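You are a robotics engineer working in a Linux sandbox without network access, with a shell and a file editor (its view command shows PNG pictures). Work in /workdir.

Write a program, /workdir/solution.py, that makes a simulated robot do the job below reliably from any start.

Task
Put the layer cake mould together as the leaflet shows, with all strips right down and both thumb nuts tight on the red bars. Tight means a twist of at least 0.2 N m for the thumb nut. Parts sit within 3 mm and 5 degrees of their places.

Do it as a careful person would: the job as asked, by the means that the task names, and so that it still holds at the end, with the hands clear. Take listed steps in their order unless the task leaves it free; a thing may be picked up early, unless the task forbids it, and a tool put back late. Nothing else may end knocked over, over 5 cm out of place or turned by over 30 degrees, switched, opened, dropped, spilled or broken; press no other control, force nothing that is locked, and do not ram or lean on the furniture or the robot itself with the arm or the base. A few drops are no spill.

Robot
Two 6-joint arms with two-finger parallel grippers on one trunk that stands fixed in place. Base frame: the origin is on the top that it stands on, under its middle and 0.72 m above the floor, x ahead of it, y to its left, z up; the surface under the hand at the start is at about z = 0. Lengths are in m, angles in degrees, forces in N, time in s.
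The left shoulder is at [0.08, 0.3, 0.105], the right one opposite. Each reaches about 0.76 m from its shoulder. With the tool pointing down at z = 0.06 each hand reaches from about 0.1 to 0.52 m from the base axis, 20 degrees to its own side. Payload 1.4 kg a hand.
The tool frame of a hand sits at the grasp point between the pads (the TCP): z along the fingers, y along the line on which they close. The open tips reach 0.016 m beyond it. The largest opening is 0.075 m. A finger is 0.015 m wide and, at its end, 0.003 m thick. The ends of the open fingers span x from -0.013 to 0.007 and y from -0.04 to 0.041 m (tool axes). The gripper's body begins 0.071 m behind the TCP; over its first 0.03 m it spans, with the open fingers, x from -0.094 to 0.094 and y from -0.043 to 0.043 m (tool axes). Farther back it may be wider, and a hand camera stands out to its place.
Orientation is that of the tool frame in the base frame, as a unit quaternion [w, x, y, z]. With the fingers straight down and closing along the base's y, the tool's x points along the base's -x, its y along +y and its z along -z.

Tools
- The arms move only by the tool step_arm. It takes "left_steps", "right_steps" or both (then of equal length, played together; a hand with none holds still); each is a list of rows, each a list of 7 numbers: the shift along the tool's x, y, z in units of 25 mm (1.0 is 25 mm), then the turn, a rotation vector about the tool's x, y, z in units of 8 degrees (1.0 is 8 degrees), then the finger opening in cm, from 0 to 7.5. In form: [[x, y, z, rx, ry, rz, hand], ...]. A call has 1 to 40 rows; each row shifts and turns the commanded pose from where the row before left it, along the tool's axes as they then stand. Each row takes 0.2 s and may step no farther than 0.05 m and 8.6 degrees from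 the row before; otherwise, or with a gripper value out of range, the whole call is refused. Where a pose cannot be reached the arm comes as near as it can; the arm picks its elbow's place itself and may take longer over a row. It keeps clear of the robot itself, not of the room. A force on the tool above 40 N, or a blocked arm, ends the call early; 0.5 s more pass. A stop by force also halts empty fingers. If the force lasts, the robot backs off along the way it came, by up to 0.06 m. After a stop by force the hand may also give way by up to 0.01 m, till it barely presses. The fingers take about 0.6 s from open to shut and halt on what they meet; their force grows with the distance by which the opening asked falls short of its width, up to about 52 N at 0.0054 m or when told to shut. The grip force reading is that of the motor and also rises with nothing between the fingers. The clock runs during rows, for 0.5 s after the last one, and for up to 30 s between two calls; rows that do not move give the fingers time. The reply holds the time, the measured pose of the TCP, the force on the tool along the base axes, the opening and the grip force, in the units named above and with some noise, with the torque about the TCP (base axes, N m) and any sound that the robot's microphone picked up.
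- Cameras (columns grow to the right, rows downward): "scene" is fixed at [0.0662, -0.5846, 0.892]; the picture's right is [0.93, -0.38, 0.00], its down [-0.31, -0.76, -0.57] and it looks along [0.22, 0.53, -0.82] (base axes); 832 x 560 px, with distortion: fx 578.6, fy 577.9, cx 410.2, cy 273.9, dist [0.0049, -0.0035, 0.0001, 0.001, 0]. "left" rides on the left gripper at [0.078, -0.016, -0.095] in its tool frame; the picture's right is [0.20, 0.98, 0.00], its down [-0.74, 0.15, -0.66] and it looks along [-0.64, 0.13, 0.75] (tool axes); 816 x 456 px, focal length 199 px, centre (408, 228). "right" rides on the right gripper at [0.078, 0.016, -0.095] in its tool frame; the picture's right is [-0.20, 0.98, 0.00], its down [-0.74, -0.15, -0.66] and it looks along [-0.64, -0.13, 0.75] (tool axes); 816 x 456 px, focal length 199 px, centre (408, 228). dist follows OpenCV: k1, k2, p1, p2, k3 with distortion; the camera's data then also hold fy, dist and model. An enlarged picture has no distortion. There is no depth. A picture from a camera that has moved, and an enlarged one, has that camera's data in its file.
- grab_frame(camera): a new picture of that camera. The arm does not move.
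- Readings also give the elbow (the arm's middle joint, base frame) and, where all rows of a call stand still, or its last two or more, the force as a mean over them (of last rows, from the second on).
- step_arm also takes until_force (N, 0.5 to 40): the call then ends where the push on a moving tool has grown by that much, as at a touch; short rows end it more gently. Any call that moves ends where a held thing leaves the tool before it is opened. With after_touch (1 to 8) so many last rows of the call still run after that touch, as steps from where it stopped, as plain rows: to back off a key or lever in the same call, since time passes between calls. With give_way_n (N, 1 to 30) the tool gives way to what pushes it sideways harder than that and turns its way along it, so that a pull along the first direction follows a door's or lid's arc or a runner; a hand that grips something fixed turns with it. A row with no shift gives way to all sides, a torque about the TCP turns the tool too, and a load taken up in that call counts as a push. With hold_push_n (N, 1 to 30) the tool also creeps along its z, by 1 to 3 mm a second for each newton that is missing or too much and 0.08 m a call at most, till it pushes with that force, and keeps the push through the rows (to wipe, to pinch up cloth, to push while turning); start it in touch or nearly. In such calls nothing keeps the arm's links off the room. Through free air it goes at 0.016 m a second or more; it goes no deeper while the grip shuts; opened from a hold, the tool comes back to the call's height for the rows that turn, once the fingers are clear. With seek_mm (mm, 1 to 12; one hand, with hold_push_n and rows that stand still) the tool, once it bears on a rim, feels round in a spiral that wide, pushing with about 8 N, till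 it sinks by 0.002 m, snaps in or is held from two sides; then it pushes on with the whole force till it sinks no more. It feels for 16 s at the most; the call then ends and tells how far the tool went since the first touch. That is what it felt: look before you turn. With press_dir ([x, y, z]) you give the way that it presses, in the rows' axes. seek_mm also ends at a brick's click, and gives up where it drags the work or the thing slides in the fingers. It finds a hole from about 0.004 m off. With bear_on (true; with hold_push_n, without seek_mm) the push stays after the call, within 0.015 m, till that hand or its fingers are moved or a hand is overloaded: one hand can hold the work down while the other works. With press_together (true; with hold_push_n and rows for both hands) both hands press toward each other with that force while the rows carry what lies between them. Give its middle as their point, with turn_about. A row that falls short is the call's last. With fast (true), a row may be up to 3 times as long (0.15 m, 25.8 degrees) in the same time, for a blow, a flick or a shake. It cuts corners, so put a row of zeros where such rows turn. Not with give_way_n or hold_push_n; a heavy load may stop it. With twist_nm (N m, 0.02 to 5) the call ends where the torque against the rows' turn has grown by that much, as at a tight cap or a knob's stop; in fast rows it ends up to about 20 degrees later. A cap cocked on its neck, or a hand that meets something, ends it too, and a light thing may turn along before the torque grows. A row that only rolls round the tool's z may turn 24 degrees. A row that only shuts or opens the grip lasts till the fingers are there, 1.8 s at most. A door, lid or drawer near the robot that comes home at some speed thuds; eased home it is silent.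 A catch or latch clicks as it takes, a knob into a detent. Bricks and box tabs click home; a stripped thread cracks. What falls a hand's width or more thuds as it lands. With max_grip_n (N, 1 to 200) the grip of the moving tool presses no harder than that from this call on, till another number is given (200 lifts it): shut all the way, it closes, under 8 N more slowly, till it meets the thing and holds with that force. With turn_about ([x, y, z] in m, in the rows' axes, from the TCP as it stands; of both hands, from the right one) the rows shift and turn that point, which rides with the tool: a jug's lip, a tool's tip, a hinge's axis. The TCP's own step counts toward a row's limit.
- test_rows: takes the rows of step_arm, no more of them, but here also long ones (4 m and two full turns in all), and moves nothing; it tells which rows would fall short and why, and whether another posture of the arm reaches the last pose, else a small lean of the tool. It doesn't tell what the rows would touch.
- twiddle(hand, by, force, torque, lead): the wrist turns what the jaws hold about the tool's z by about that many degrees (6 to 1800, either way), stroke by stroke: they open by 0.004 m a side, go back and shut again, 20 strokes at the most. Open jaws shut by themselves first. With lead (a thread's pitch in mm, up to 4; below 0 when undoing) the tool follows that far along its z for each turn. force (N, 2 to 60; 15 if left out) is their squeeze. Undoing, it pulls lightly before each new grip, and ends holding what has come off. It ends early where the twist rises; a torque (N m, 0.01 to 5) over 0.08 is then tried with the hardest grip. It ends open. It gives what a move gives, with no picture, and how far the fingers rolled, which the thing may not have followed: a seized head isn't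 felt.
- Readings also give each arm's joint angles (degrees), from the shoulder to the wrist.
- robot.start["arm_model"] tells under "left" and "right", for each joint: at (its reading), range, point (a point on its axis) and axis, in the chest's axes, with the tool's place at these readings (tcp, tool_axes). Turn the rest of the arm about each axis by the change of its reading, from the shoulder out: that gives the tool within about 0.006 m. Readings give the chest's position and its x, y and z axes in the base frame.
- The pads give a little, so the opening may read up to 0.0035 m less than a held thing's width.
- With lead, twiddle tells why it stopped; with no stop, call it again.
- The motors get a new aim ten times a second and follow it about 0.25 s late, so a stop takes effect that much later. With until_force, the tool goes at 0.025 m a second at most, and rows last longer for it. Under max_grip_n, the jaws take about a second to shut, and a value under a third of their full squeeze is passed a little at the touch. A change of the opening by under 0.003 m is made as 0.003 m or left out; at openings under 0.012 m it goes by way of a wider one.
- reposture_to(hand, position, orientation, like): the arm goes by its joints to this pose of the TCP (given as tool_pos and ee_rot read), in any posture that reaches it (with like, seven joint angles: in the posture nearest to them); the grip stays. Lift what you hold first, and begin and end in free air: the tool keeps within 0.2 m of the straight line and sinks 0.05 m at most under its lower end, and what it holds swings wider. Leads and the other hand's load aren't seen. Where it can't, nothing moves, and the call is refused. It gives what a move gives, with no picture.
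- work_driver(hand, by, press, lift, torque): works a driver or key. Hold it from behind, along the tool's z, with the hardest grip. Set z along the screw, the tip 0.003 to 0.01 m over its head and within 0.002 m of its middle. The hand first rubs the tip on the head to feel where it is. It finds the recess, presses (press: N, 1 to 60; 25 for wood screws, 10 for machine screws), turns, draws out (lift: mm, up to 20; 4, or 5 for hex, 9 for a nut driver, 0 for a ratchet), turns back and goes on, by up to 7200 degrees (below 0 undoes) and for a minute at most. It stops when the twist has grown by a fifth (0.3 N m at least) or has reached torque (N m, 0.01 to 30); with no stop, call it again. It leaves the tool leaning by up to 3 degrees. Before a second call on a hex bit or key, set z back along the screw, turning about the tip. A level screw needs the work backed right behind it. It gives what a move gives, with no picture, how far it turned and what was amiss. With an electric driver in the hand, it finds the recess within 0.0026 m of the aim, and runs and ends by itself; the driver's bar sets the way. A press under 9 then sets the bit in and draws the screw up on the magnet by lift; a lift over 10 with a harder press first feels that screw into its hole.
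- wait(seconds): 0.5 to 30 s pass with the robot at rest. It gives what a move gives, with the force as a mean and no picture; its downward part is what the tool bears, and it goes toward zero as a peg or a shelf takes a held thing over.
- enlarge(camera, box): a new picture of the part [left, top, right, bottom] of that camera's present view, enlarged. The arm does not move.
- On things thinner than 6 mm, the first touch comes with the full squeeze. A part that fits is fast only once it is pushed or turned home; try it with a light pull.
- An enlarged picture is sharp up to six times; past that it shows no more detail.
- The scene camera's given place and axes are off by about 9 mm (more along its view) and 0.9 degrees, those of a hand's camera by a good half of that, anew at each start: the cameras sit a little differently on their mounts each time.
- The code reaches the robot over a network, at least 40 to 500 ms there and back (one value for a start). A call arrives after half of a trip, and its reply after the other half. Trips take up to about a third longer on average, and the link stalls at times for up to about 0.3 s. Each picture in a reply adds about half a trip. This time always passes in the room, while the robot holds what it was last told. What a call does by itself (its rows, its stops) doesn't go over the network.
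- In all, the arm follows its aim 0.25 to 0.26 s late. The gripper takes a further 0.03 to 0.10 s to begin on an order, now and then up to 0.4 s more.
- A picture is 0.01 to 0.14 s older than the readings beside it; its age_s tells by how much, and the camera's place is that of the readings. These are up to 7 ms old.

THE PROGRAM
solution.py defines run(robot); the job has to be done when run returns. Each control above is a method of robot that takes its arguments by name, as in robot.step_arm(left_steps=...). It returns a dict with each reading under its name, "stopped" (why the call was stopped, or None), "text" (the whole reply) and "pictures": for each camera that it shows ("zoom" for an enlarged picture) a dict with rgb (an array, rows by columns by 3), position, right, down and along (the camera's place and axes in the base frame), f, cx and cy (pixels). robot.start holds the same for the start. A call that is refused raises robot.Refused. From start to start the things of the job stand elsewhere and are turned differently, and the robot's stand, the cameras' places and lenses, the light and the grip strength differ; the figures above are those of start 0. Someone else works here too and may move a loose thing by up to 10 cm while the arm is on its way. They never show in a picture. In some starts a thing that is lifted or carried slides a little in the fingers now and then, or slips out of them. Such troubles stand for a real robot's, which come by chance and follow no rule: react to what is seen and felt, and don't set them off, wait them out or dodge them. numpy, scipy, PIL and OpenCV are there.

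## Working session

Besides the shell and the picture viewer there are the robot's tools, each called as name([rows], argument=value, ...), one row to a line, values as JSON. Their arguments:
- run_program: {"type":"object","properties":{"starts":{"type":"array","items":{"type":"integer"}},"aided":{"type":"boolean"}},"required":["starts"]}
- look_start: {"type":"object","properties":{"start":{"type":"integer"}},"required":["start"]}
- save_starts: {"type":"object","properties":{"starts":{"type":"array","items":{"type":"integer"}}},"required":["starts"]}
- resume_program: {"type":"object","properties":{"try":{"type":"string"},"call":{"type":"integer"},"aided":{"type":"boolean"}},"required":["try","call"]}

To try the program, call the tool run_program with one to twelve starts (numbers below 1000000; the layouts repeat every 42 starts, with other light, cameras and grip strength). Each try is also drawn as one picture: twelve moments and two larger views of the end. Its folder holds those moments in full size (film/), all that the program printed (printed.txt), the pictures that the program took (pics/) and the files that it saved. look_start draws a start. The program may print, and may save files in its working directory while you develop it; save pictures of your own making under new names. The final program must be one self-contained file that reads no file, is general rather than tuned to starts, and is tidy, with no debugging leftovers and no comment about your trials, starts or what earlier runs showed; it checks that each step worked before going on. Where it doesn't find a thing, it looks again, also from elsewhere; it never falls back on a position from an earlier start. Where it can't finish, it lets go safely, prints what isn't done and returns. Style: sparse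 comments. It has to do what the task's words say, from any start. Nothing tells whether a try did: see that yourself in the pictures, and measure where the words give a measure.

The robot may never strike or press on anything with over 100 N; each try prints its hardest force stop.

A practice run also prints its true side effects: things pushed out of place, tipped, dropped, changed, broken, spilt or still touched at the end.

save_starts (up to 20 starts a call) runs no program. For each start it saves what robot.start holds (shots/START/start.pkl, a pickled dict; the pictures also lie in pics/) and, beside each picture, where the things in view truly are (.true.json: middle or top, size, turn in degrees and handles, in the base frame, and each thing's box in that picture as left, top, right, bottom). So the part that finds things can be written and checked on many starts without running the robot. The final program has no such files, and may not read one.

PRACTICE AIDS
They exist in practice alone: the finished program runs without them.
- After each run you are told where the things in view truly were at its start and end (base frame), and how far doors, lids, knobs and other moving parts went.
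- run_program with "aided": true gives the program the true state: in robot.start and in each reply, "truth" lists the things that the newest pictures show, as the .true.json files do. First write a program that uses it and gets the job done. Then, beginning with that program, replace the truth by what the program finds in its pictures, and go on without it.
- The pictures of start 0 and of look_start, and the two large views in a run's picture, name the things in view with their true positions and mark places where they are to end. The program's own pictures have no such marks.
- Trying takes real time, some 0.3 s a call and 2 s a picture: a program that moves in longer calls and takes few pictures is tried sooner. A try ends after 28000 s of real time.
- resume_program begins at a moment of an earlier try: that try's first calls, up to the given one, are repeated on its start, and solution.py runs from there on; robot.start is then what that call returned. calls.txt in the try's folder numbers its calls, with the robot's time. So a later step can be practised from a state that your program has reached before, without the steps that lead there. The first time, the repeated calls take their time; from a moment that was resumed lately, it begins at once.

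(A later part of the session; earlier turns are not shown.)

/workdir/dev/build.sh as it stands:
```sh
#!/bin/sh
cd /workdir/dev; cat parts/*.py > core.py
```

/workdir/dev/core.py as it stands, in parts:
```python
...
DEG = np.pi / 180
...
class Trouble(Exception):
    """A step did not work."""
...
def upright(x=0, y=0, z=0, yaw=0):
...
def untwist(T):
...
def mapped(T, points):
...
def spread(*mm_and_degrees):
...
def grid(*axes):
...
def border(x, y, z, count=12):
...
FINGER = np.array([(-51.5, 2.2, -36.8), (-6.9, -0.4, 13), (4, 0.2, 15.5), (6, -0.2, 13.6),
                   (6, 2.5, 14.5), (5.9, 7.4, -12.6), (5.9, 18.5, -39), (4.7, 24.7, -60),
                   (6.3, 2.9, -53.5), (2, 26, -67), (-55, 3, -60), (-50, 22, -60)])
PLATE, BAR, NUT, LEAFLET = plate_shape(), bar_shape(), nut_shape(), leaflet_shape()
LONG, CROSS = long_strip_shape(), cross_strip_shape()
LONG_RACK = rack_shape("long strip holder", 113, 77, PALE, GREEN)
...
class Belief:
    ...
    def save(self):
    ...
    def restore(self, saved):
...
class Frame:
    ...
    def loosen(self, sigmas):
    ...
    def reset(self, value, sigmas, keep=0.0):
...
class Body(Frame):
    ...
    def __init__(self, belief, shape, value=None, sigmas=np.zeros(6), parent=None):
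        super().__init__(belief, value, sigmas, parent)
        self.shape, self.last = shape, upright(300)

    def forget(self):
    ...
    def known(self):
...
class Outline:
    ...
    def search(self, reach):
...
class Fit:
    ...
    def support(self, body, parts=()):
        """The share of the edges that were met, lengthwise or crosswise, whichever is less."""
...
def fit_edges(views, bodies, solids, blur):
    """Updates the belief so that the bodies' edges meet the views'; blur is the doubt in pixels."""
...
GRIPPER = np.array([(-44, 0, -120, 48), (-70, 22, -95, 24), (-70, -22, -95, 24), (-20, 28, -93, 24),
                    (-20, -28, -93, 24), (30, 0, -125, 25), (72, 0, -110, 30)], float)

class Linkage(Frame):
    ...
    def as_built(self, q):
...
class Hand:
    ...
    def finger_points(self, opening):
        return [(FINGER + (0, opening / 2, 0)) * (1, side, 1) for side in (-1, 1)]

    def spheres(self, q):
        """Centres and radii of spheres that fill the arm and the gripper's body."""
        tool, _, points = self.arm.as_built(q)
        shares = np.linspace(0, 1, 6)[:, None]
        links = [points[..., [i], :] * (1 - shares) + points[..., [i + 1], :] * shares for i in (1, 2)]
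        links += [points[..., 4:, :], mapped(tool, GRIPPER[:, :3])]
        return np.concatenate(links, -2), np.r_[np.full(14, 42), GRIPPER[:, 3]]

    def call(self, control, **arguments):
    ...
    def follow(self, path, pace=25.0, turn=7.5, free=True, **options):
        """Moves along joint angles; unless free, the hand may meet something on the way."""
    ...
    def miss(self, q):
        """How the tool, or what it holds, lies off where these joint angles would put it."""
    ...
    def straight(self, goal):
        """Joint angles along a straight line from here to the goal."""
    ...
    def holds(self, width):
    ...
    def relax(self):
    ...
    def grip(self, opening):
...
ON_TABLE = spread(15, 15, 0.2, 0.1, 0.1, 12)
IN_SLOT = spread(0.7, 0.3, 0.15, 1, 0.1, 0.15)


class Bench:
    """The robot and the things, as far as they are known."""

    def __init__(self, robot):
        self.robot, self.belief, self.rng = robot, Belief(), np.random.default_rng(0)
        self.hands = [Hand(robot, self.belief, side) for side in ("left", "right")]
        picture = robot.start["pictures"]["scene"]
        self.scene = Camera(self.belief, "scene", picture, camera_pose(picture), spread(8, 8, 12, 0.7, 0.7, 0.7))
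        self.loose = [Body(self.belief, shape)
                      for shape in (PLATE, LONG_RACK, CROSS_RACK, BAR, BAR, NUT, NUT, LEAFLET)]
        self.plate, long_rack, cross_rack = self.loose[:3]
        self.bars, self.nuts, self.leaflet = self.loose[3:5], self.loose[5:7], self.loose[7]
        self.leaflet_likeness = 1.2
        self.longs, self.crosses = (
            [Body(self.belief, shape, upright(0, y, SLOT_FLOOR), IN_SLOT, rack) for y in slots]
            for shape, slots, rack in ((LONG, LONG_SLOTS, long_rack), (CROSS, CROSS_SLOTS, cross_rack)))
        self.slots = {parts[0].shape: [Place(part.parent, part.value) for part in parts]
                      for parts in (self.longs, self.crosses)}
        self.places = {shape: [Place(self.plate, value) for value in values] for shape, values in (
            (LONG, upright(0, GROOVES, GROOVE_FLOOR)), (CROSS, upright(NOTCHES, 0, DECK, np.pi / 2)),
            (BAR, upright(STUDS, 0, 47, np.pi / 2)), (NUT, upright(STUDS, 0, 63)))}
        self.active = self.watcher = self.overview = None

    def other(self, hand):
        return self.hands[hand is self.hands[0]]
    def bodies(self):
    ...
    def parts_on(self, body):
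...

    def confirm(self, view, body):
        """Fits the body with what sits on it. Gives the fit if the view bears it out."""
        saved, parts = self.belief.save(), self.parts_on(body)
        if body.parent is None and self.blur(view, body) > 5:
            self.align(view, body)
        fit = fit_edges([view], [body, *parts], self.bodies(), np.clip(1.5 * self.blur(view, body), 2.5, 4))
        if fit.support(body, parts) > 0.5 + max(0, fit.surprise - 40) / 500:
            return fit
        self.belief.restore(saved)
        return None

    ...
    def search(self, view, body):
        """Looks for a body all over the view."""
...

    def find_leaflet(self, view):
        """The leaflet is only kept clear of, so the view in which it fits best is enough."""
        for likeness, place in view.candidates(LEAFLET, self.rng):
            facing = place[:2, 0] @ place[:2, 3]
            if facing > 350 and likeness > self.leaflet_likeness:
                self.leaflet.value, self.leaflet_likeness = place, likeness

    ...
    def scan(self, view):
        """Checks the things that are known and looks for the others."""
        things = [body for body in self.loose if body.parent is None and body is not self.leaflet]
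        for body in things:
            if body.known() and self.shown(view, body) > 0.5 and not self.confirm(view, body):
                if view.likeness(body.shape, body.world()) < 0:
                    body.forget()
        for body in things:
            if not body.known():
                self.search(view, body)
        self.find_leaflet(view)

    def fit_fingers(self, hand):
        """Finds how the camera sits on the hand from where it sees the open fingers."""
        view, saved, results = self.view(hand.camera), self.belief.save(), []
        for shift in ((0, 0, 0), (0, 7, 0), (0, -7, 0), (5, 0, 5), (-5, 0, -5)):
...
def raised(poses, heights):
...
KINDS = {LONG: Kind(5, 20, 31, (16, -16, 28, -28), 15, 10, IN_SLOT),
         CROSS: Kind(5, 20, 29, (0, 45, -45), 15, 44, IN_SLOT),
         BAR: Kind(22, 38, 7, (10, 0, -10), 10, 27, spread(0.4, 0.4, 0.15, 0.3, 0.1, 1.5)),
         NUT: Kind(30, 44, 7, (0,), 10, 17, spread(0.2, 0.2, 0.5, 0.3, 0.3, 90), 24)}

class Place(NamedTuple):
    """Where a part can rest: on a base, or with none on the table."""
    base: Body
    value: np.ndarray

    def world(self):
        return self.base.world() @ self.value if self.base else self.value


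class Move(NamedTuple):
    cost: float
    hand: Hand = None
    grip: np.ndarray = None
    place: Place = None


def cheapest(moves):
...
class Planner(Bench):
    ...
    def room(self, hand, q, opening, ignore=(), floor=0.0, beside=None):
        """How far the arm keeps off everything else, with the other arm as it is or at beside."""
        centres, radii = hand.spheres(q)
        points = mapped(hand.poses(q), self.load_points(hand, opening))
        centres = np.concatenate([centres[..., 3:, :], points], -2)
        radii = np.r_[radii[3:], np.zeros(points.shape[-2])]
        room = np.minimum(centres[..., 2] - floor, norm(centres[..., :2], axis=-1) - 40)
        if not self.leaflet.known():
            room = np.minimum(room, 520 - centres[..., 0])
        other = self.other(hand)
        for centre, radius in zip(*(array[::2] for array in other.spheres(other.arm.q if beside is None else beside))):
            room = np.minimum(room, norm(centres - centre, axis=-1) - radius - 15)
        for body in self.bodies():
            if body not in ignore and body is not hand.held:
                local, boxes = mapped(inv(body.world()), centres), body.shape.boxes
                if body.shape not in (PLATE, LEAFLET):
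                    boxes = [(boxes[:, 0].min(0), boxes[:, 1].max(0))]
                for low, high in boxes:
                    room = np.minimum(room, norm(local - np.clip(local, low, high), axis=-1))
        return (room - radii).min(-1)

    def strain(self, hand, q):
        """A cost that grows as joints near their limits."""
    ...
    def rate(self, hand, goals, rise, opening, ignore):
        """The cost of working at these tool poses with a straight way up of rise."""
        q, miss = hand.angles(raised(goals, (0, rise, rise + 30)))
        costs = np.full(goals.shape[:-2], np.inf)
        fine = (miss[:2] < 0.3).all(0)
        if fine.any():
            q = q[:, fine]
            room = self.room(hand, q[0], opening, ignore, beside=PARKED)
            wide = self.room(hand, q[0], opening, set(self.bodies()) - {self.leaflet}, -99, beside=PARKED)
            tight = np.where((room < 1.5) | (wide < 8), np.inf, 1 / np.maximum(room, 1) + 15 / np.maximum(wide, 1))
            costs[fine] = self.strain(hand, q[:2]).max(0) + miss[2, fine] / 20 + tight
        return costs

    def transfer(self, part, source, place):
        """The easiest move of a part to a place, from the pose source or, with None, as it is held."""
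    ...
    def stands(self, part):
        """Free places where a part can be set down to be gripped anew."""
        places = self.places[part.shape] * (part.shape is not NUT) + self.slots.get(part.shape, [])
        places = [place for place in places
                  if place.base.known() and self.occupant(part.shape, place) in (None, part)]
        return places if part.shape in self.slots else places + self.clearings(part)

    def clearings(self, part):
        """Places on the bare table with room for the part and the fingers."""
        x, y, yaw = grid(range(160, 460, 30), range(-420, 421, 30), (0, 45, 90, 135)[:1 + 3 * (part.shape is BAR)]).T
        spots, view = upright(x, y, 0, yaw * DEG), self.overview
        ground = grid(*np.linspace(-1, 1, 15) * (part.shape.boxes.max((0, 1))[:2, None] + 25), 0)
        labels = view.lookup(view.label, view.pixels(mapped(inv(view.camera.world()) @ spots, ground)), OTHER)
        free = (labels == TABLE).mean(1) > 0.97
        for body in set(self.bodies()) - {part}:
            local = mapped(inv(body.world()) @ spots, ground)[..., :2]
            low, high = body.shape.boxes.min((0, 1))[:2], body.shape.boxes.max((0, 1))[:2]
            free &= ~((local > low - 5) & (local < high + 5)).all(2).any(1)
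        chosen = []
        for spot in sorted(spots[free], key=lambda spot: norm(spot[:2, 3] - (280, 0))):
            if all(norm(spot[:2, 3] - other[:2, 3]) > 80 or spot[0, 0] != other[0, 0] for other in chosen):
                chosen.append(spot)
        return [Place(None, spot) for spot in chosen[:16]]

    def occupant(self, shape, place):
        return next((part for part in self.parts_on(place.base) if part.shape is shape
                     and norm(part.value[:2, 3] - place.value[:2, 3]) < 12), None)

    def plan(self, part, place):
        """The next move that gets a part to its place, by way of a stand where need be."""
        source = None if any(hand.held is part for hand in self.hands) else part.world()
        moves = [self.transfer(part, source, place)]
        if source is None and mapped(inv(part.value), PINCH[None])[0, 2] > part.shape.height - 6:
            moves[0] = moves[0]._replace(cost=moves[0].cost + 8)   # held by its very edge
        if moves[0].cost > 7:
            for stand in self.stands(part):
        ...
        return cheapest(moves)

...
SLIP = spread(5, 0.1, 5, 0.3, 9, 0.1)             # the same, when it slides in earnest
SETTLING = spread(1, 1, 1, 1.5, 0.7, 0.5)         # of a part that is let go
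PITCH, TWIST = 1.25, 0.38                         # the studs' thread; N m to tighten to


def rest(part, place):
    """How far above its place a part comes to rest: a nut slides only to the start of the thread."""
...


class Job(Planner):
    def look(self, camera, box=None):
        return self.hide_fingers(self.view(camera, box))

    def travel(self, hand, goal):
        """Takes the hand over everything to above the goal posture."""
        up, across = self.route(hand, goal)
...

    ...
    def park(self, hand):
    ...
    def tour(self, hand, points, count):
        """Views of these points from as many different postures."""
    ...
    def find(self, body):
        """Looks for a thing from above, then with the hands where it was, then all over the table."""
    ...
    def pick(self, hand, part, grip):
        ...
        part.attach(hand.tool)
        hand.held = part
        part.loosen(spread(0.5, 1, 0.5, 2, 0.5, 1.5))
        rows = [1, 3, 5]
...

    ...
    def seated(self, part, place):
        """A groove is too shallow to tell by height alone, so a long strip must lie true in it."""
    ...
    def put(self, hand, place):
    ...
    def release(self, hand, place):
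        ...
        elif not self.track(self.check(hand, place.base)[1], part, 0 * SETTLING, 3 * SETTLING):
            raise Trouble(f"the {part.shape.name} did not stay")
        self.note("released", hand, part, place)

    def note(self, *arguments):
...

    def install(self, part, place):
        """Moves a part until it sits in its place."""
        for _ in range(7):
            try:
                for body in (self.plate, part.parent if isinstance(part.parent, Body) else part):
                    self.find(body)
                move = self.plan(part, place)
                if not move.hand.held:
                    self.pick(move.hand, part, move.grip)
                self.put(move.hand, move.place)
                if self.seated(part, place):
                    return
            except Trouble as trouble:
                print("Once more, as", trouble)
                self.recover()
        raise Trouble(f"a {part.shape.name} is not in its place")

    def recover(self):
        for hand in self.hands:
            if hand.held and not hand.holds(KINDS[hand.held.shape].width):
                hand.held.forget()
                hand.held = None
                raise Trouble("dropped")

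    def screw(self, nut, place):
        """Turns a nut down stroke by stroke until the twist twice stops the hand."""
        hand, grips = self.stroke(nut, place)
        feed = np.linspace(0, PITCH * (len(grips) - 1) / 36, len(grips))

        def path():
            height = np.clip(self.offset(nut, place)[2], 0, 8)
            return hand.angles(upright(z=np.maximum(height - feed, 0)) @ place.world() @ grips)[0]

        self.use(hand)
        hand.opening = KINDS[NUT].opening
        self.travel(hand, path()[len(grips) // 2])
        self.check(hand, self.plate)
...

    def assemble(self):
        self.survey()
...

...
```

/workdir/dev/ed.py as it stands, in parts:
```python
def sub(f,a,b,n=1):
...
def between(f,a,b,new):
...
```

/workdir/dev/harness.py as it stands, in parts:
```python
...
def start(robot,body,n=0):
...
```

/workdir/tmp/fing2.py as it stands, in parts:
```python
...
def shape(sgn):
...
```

View /workdir/tmp/m.png

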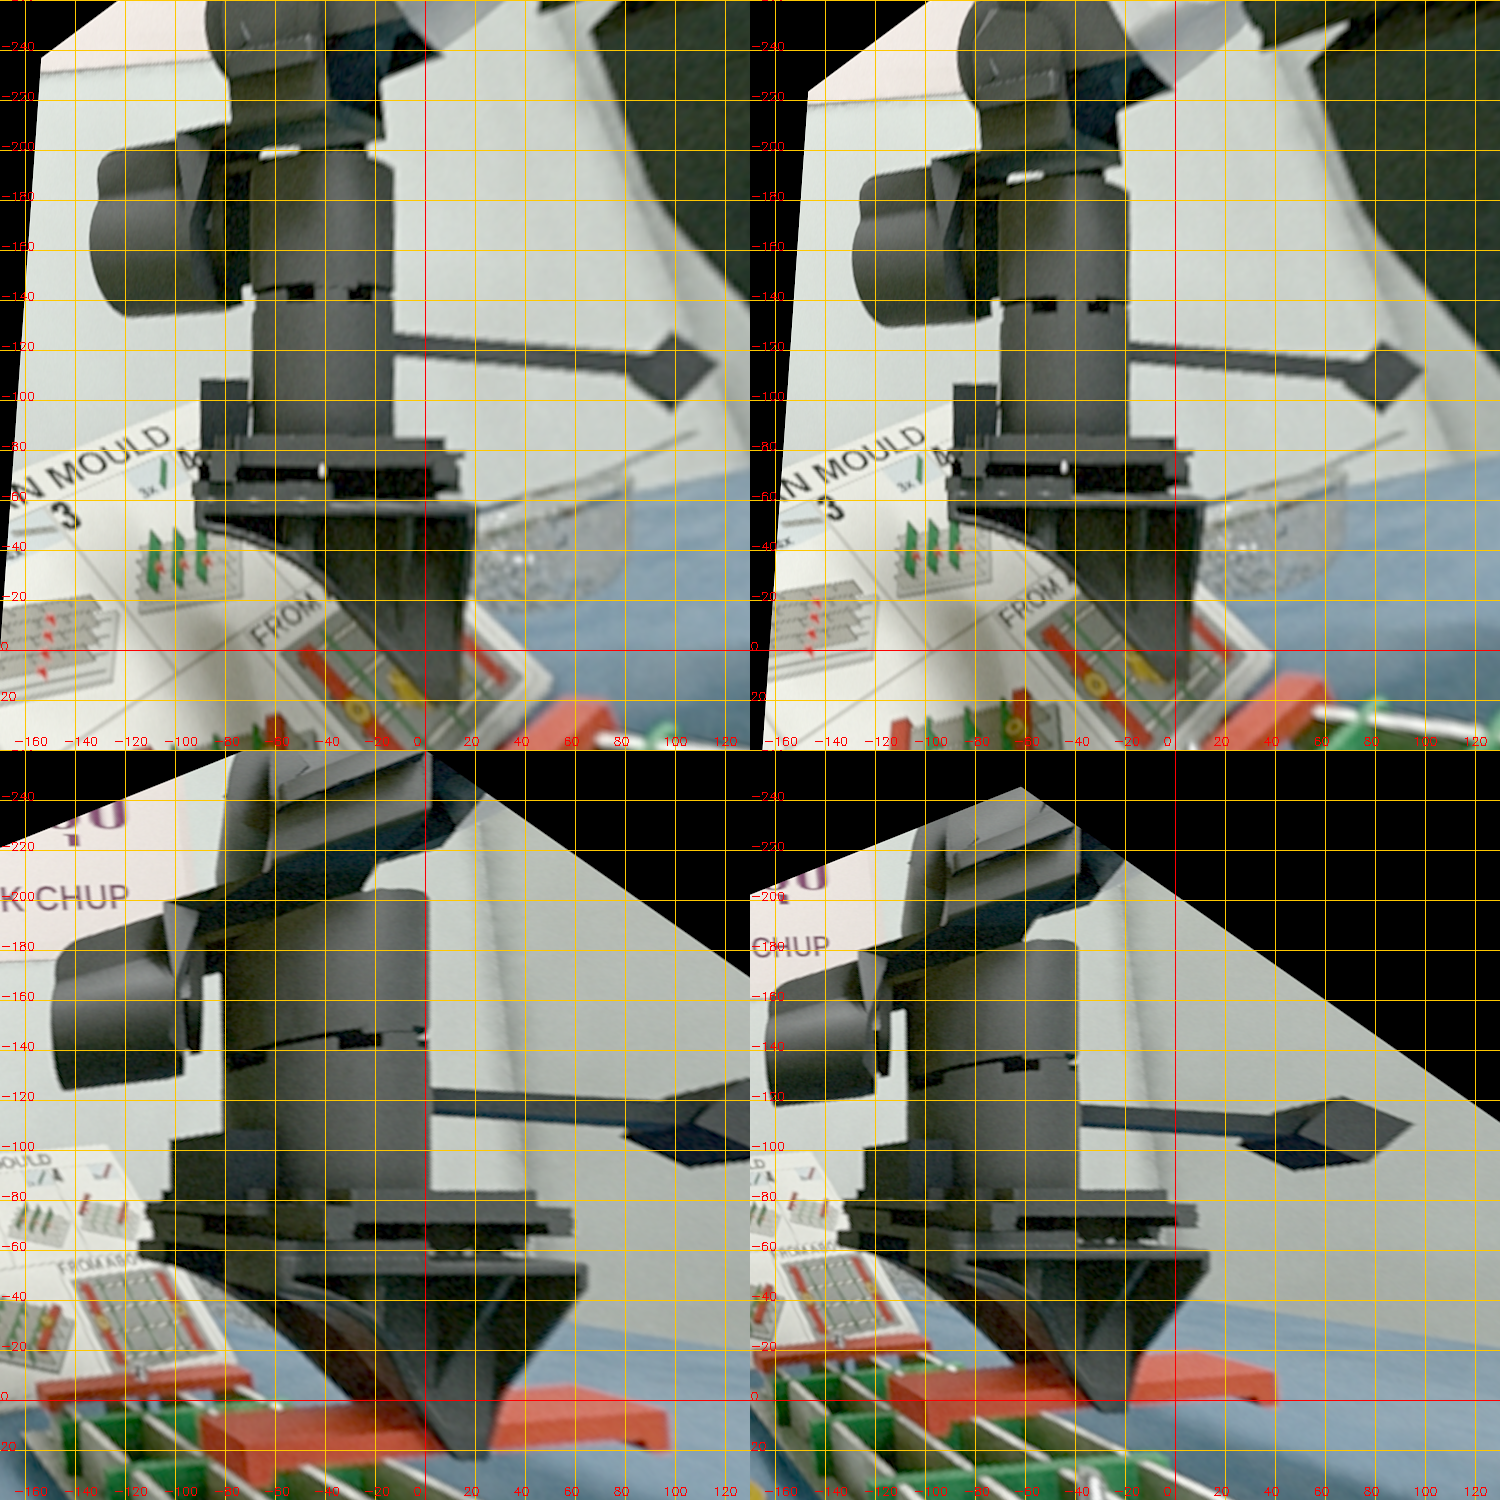

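```bash
cd /workdir/dev; cat ed.py; cat > /tmp/e.py <<'E'
from ed import *
sub('b','''(6.3, 2.9, -53.5), (2, 26, -67), (-55, 3, -60), (-50, 22, -60)])
''','''(6.3, 2.9, -53.5), (2, 26, -67), (-55, 3, -60), (-50, 22, -60)])
HEEL = grid(range(-92, -19, 12), (0, 14, 28), (-49, -70))
''')
sub('e','(72, 0, -110, 30)','(82, 0, -110, 30)')
sub('e','''        return [(FINGER + (0, opening / 2, 0)) * (1, side, 1) for side in (-1, 1)]
''','''        return [(points + (0, opening / 2, 0)) * (1, side, 1) for points in (FINGER, HEEL) for side in (-1, 1)]
''')
sub('e','''        tool, _, points = self.arm.as_built(q)
        shares''','''        tool, axes, points = self.arm.as_built(q)
        shares''')
sub('e','''        links += [points[..., 4:, :], mapped(tool, GRIPPER[:, :3])]
        return np.concatenate(links, -2), np.r_[np.full(14, 42), GRIPPER[:, 3]]
''','''        wrist = points[..., [4], :] + axes[..., [4], :] * [[-30], [0], [30]]
        centres = np.concatenate([*links, wrist, points[..., 5:, :], mapped(tool, GRIPPER[:, :3])], -2)
        return centres, np.r_[np.full(16, 42), GRIPPER[:, 3]]
''')
sub('f','''        self.active = self.watcher = self.overview = None
''','''        self.active = self.watcher = self.overview = None
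        self.setbacks = []   # tool poses at which a step went wrong
''')
sub('g','''            costs[fine] = self.strain(hand, q[:2]).max(0) + miss[2, fine] / 20 + tight
''','''            costs[fine] = self.strain(hand, q[:2]).max(0) + miss[2, fine] / 20 + tight
        for setback in self.setbacks:
            costs += 3 * np.exp(-norm(untwist(inv(setback) @ goals) / spread(*[30] * 6), axis=-1) ** 2)
''')
sub('g','''        for centre, radius in zip(*(array[::2] for array in other.spheres(other.arm.q if beside is None else beside))):
''','''        for centre, radius in zip(*other.spheres(other.arm.q if beside is None else beside)):
''')
sub('g','''radius - 15)''','''radius - 12)''')
E
PYTHONPATH=/workdir/dev python /tmp/e.py; ./build.sh; cd ../tmp;  (timeout 570 python p2.py 'range(0,42,3)' > p2a.txt 2>&1 &) ; timeout 570 python p2.py 'range(2,42,3)' > p2b.txt 2>&1; sleep 15; sort -n p2a.txt p2b.txt | cut -c1-220
```

```text
def sub(f,a,b,n=1):
    f='/workdir/dev/parts/'+f
    import glob; f=glob.glob(f+'*')[0]
    s=open(f).read(); assert a in s,(f,a); assert n==0 or s.count(a)==n,(f,a,s.count(a)); open(f,'w').write(s.replace(a,b))
def between(f,a,b,new):
    import glob; f=glob.glob('/workdir/dev/parts/'+f+'*')[0]
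    s=open(f).read(); i=s.index(a); j=s.index(b,i) if b else len(s); open(f,'w').write(s[:i]+new+s[j:])
 0 || 1.0l10 0.7l5 0.6l0 0.5l0|| 0.6r5 0.6r5 0.6r5|| 1.0r5 0.6r0|| 1.9l15(r 25 0) 0.9l0(l 24 0) 30
 2 || 0.5l0 0.5l0 0.5l0 0.5l0|| 1.0r15 0.7r10 0.7r5|| 2.6r20 0.8r5|| 1.2l10(l 23 0) 0.6l0(l 24 0) 28
 3 || 0.5l0 0.5l0 0.5l0 0.5l0|| 1.0r15 0.7r5 0.7r5|| 1.6r15 0.8r0|| 1.0l0(l 24 0) 0.8l0(l 24 0) 19
 5 || 0.7l0 0.6l0 0.5l0 0.5l0|| 1.1l10 0.9r10 0.9l10|| 3.9r25 1.4r15|| 0.9l5(l 14 15) 0.6l0(l 24 0) 23
 6 || 2.1r20 1.5l15 1.0l10 0.8l5|| 0.6r5 0.6r5 0.6r5|| 0.7r0 0.6r0|| 2.5l15(r 24 0) 1.3r0(r 24 0) 27
 8 || 0.7l5 0.6l5 0.6l0 0.5l0|| 0.7r5 0.6r5 0.6r5|| 0.9r0 0.8r5|| 2.3l15(l 25 0) 0.9r5(r 24 0) 20
 9 || 3.8l25 1.4l10 1.1l10 0.6l5|| 1.4r15 0.6r5 0.6r5|| 1.6r15 0.6r0|| 4.0l25(r 24 0) 1.7l15(l 16 10) 27
11 || 0.5l0 0.5l0 0.5l0 0.5l0|| 1.0l5 0.9l10 0.8l5|| 2.8l25 1.4r15|| 0.6l0(l 24 0) 0.6l0(l 25 0) 20
12 || 1.0l10 0.8l5 0.7l5 0.7l5|| 4.2r30 2.3r25 1.4r15|| 6.0r35 1.4r15|| 3.1l25(l 14 30) 0.6l0(l 24 0) 25
14 || 2.8r25 2.2l20 1.5l15 1.0l10|| 1.5r15 0.7r10 0.6r5|| 2.6r20 0.7r0|| 2.2r20(r 14 20) 2.0l15(r 25 5) 33
15 || 0.8l5 0.6l5 0.5l0 0.5l0|| 3.6l30 1.2r15 0.6r5|| 4.4r25 0.6r0|| 1.2l10(l 18 10) 0.9l5(l 24 0) 22
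17 || 0.6l5 0.5l0 0.5l0 0.5l0|| 1.4r15 0.7r10 0.6r5|| 2.4r20 0.7r0|| 1.8l15(r 24 0) 0.5l0(l 24 0) 19
18 || 1.6r15 0.7l5 0.6l0 0.5l0|| 0.6r5 0.6r5 0.6r5|| 0.8r0 0.6r0|| 1.8r15(r 27 5) 1.0l10(r 24 0) 20
20 || 1.5l15 0.9l5 0.6l5 0.5l0|| 1.6r20 0.8r10 0.6r5|| 2.7r25 0.6r0|| 3.3l20(l 15 30) 0.9l5(l 24 0) 20
21 || 2.6l20 1.5l15 1.1l10 0.9l5|| 1.3r15 0.7r10 0.6r5|| 2.3r20 0.8r0|| 4.0l30(r 15 25) 0.9l5(r 24 0) 25
23 || 0.5l0 0.5l0 0.5l0 0.5l0|| 1.5l15 1.0l10 0.9l10|| 2.9r25 2.5l25|| 0.8l0(l 25 0) 0.5l0(l 24 0) 24
24 || 1.2l10 1.1l5 0.9l5 0.9l5|| 0.7r5 0.6r5 0.6r5|| 1.0r5 0.6r0|| 1.2l5(r 24 0) 1.0r5(r 26 0) 22
26 || 0.5l0 0.5l0 0.5l0 0.5l0|| 1.2l5 0.7l5 0.6l5|| 3.6l30 0.6l0|| 0.9l0(l 25 5) 0.6l0(l 24 0) 24
27 || 0.5l5 0.5l0 0.5l0 0.5l0|| 1.3l15 1.3l15 1.1r15|| 3.2l25 1.2r10|| 2.3l20(l 24 5) 0.8l0(l 24 0) 20
29 || 3.0r25 2.5l20 1.4l10 0.8l5|| 0.7r10 0.6r5 0.6r5|| 1.3r10 0.6r0|| 5.0r30(r 23 5) 3.2r5(r 24 0) 19
30 || 0.7l5 0.6l0 0.6l0 0.5l0|| 0.8r5 0.6r5 0.6r5|| 1.6r0 0.8r5|| 1.0l5(l 8 0) 0.6l0(l 24 0) 21
32 || 1.1l10 0.8l5 0.7l5 0.6l5|| 1.8r20 1.1l15 1.0l10|| 2.8r25 1.7r15|| 2.8l25(r 16 30) 0.6l0(l 24 0) 33
33 || 1.9r15 1.3r10 0.8l5 0.5l0|| 0.6r5 0.6r5 0.6r5|| 0.9r5 0.6r0|| 2.4r20(r 23 5) 1.7l15(r 25 0) 25
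35 || 2.1l20 0.9l5 0.6l5 0.5l0|| 0.7r5 0.6r5 0.6r5|| 1.1r10 0.6r0|| 3.4l25(r 24 5) 1.0l10(r 25 0) 29
36 || 0.8l5 0.7l5 0.6l5 0.6l5|| 2.6l0 1.1l10 0.6l5|| 3.7r30 1.8l10|| 3.5l30(l 15 25) 3.2l30(l 24 0) 26
38 || 0.8l5 0.5l0 0.5l0 0.5l0|| 2.5l25 1.8r20 0.8r10|| 3.9l30 0.7r5|| 1.0l10(l 23 5) 0.7l5(l 24 0) 21
39 || 0.8l5 0.5l0 0.5l0 0.5l0|| 2.8l25 1.5r15 0.8r10|| 3.5r25 0.7r5|| 1.7l10(l 21 5) 0.6l0(l 24 0) 23
41 || 0.5l0 0.5l0 0.5l0 0.5l0|| 0.8r10 0.7r10 0.6r5|| 2.4r20 0.8r5|| 1.5l5(l 24 0) 0.7l0(l 25 0) 19
```

```bash
cd /workdir/dev; cat > /tmp/e.py <<'E'
from ed import *
sub('f','''    def find_leaflet(self, view):''','''    def search_places(self, view, part):
        """Looks for a part that has got lost in each free slot and place that would take it."""
        for place in self.vacancies(part):
            saved = self.belief.save()
            part.parent = place.base
            part.reset(place.value @ upright(z=rest(part, place)), SETTLING)
            if fit_edges([view], [part], self.bodies(), 3).support(part) > 0.62:
                return
            self.belief.restore(saved)
            part.parent = None

    def find_leaflet(self, view):''')
sub('f','''    def confirm(self, view, body):''','''    def occupant(self, shape, place):
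        return next((part for part in self.parts_on(place.base) if part.shape is shape
                     and norm(part.value[:2, 3] - place.value[:2, 3]) < 12), None)

    def vacancies(self, part):
        return [place for place in self.places[part.shape] + self.slots.get(part.shape, [])
                if place.base.known() and self.occupant(part.shape, place) in (None, part)]

    def confirm(self, view, body):''')
between('g','    def occupant(','    def plan(','')
between('g','        places = self.places[part.shape] * (part','    def clearings(','''        places = [] if part.shape is NUT else self.vacancies(part)
        return places if part.shape in self.slots else places + self.clearings(part)

''')
between('g','class Place(NamedTuple)','class Move(','')
sub('f','''IN_SLOT = spread(0.7, 0.3, 0.15, 1, 0.1, 0.15)
''','''IN_SLOT = spread(0.7, 0.3, 0.15, 1, 0.1, 0.15)
SETTLING = spread(1, 1, 1, 1.5, 0.7, 0.5)   # of a part that is let go


class Place(NamedTuple):
    """Where a part can rest: on a base, or with none on the table."""
    base: Body
    value: np.ndarray

    def world(self):
        return self.base.world() @ self.value if self.base else self.value


def rest(part, place):
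    """How far above its place a part comes to rest: a nut slides only to the start of the thread."""
    return 7 if part.shape is NUT and place.base else 0
''')
between('h','SETTLING = spread','PITCH, TWIST','')
between('h','def rest(part','class Job','')
sub('f','''                self.search(view, body)
        self.find_leaflet(view)
''','''                self.search(view, body)
        for part in self.longs + self.crosses + self.bars + self.nuts:
            if part.value is None and part.handled:
                self.search_places(view, part)
        self.find_leaflet(view)
''')
sub('c','''        self.shape, self.last = shape, upright(300)
''','''        self.shape, self.last, self.handled = shape, upright(300), False
''')
sub('h','''        hand.held = part
        part.loosen(spread(0.5, 1''','''        hand.held, part.handled = part, True
        part.loosen(spread(0.5, 1''')
sub('h','''            raise Trouble(f"the {part.shape.name} did not stay")
''','''            part.forget()
            raise Trouble(f"the {part.shape.name} did not stay")
''')
between('h','    def install(','    def screw(','''    def install(self, part, place):
        """Moves a part until it sits in its place."""
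        for _ in range(4):
            for body in (self.plate, part.parent if isinstance(part.parent, Body) else part):
                self.find(body)
            if part.parent is self.plate and self.seated(part, place):
                return
            move = self.plan(part, place)
            if not move.hand.held:
                self.pick(move.hand, part, move.grip)
            self.put(move.hand, move.place)
        raise Trouble(f"the {part.shape.name} does not stay in its place")

    def recover(self):
        """Takes stock after a step that went wrong."""
        if self.active:
            self.setbacks.append(self.active.tool.world())
        for hand in self.hands:
            hand.relax()
            if hand.held and not hand.holds(KINDS[hand.held.shape].width):
                hand.held.forget()
                hand.held = None
            if not hand.held and hand.opening == 0:
                hand.grip(hand.gap + 15)

    def persist(self, step, *arguments):
        """Tries a step again and again."""
        for _ in range(6):
            try:
                return step(*arguments)
            except (Trouble, self.robot.Refused) as trouble:
                print("Once more:", trouble)
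                self.recover()
        return step(*arguments)

''')
between('h','    def assemble(',None,'''    def next_part(self, parts, places):
        """The part and the place to do next; the hardest comes first, while there is most room."""
        for body in (self.plate, *(part.parent or part for part in parts)):
            self.find(body)
        costs = np.array([[self.transfer(part, part.world(), place).cost for place in places] for part in parts])
        rows, columns = linear_sum_assignment(np.minimum(costs, 20))
        hardest = costs[rows, columns].argmax()
        return parts.pop(rows[hardest]), places.pop(columns[hardest])

    def assemble(self):
        self.persist(self.survey)
        for parts in map(list, (self.longs, self.crosses, self.bars, self.nuts)):
            places = list(self.places[parts[0].shape])
            while parts:
                part, place = self.persist(self.next_part, parts, places)
                self.persist(self.install, part, place)
                if part.shape is NUT:
                    self.persist(self.screw, part, place)
                self.done.append((part, place))
        self.persist(self.inspect)

    def inspect(self):
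        """Looks the mould over from several sides; only parts that sit true stay counted as done."""
        self.find(self.plate)
        for part, _ in self.done:
            part.loosen(SETTLING)
        points = mapped(self.plate.world(), border(100, 80, 50))
        for hand in self.hands:
            seen = [self.confirm(view, self.plate) for view in self.tour(hand, points, 2)]
        for part, place in list(self.done):
            offset = self.offset(part, place)
            self.note("inspected", hand, part, place)
            if norm(offset[:3]) > 3 or norm(offset[3:5 if part.shape is NUT else 6]) > 5 * DEG:
                self.done = [pair for pair in self.done if pair[0] is not part]

    def let_go(self, hand):
        """Sets down what the hand holds: on a stand, on the table or else right where it is."""
        part = hand.held
        for places in (self.stands(part), self.clearings(part)):
            with suppress(Trouble, self.robot.Refused):
                move = cheapest(self.transfer(part, None, place) for place in places)
                if hand.held and move.cost < np.inf:
                    self.put(hand, move.place)
        if hand.held:
            with suppress(Trouble, self.robot.Refused):
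                hand.follow(hand.straight(raised(hand.tool.world(), -part.world()[2, 3])[0]), 5, free=False, until_force=12)
            hand.grip(KINDS[part.shape].opening)
            hand.held = None

    def finish(self):
        """Gets the hands clear and tells what is not done."""
        for hand in sorted(self.hands, key=lambda hand: hand is not self.active):
            with suppress(Trouble, self.robot.Refused):
                if hand.held:
                    self.let_go(hand)
                self.park(hand)
        for parts in (self.longs, self.crosses, self.bars, self.nuts):
            missing = len(set(parts) - {part for part, _ in self.done})
            if missing:
                print(f"Not done: {missing} of the {len(parts)} {parts[0].shape.name}s.")


def run(robot):
    job = Job(robot)
    try:
        job.assemble()
    except (Trouble, robot.Refused) as trouble:
        print("Giving up:", trouble)
    finally:
        job.finish()
''')
sub('h','''class Job(Planner):
''','''class Job(Planner):
    def __init__(self, robot):
        super().__init__(robot)
        self.done = []

''')
E
PYTHONPATH=/workdir/dev python /tmp/e.py; ./build.sh; python -c "import core"; cat > /workdir/solution.py <<'E'
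import sys; sys.path.insert(0,'/workdir/dev')
import harness as H
import core
def run(robot): H.start(robot,core.run)
E
grep -n "truth_of(part)" harness.py
```

```text
97:        t=truth_of(part) if tag!='lowered' else None
```

```bash
cd /workdir/dev; cat > /tmp/e.py <<'E'
from ed import *
between('h','    def inspect(','    def let_go(','''    def inspect(self):
        """Looks the mould over from several sides; only parts that sit true stay counted as done."""
        self.find(self.plate)
        for part in self.done:
            part.loosen(SETTLING)
        points = mapped(self.plate.world(), border(100, 80, 50))
        fits = [self.confirm(view, self.plate) for hand in self.hands for view in self.tour(hand, points, 2)]
        if not any(fits):
            self.plate.forget()
            raise Trouble("the mould can't be made out")
        for part, place in list(self.done.items()):
            offset, support = self.offset(part, place), max(fit.support(part) for fit in fits if fit)
            self.note("inspected %.2f" % support, self.active, part, place)
            if support < 0.4 or norm(offset[:3]) > 3 or norm(offset[3:5 if part.shape is NUT else 6]) > 5 * DEG:
                del self.done[part]

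''')
sub('h','self.done.append((part, place))','self.done[part] = place')
sub('h','self.done = []','self.done = {}')
sub('h','len(set(parts) - {part for part, _ in self.done})','len(set(parts) - set(self.done))')
sub('f','''        for part in self.longs + self.crosses + self.bars + self.nuts:
            if part.value is None and part.handled:
                self.search_places(view, part)
''','')
sub('f','''        things = [body for body in self.loose if body.parent is None''','''        for part in self.longs + self.crosses + self.bars + self.nuts:
            if part.value is None and part.handled:
                self.search_places(view, part)
        things = [body for body in self.loose if body.parent is None''')
E
PYTHONPATH=/workdir/dev python /tmp/e.py; ./build.sh; python -c "import core"
```

```text
(no output)
```

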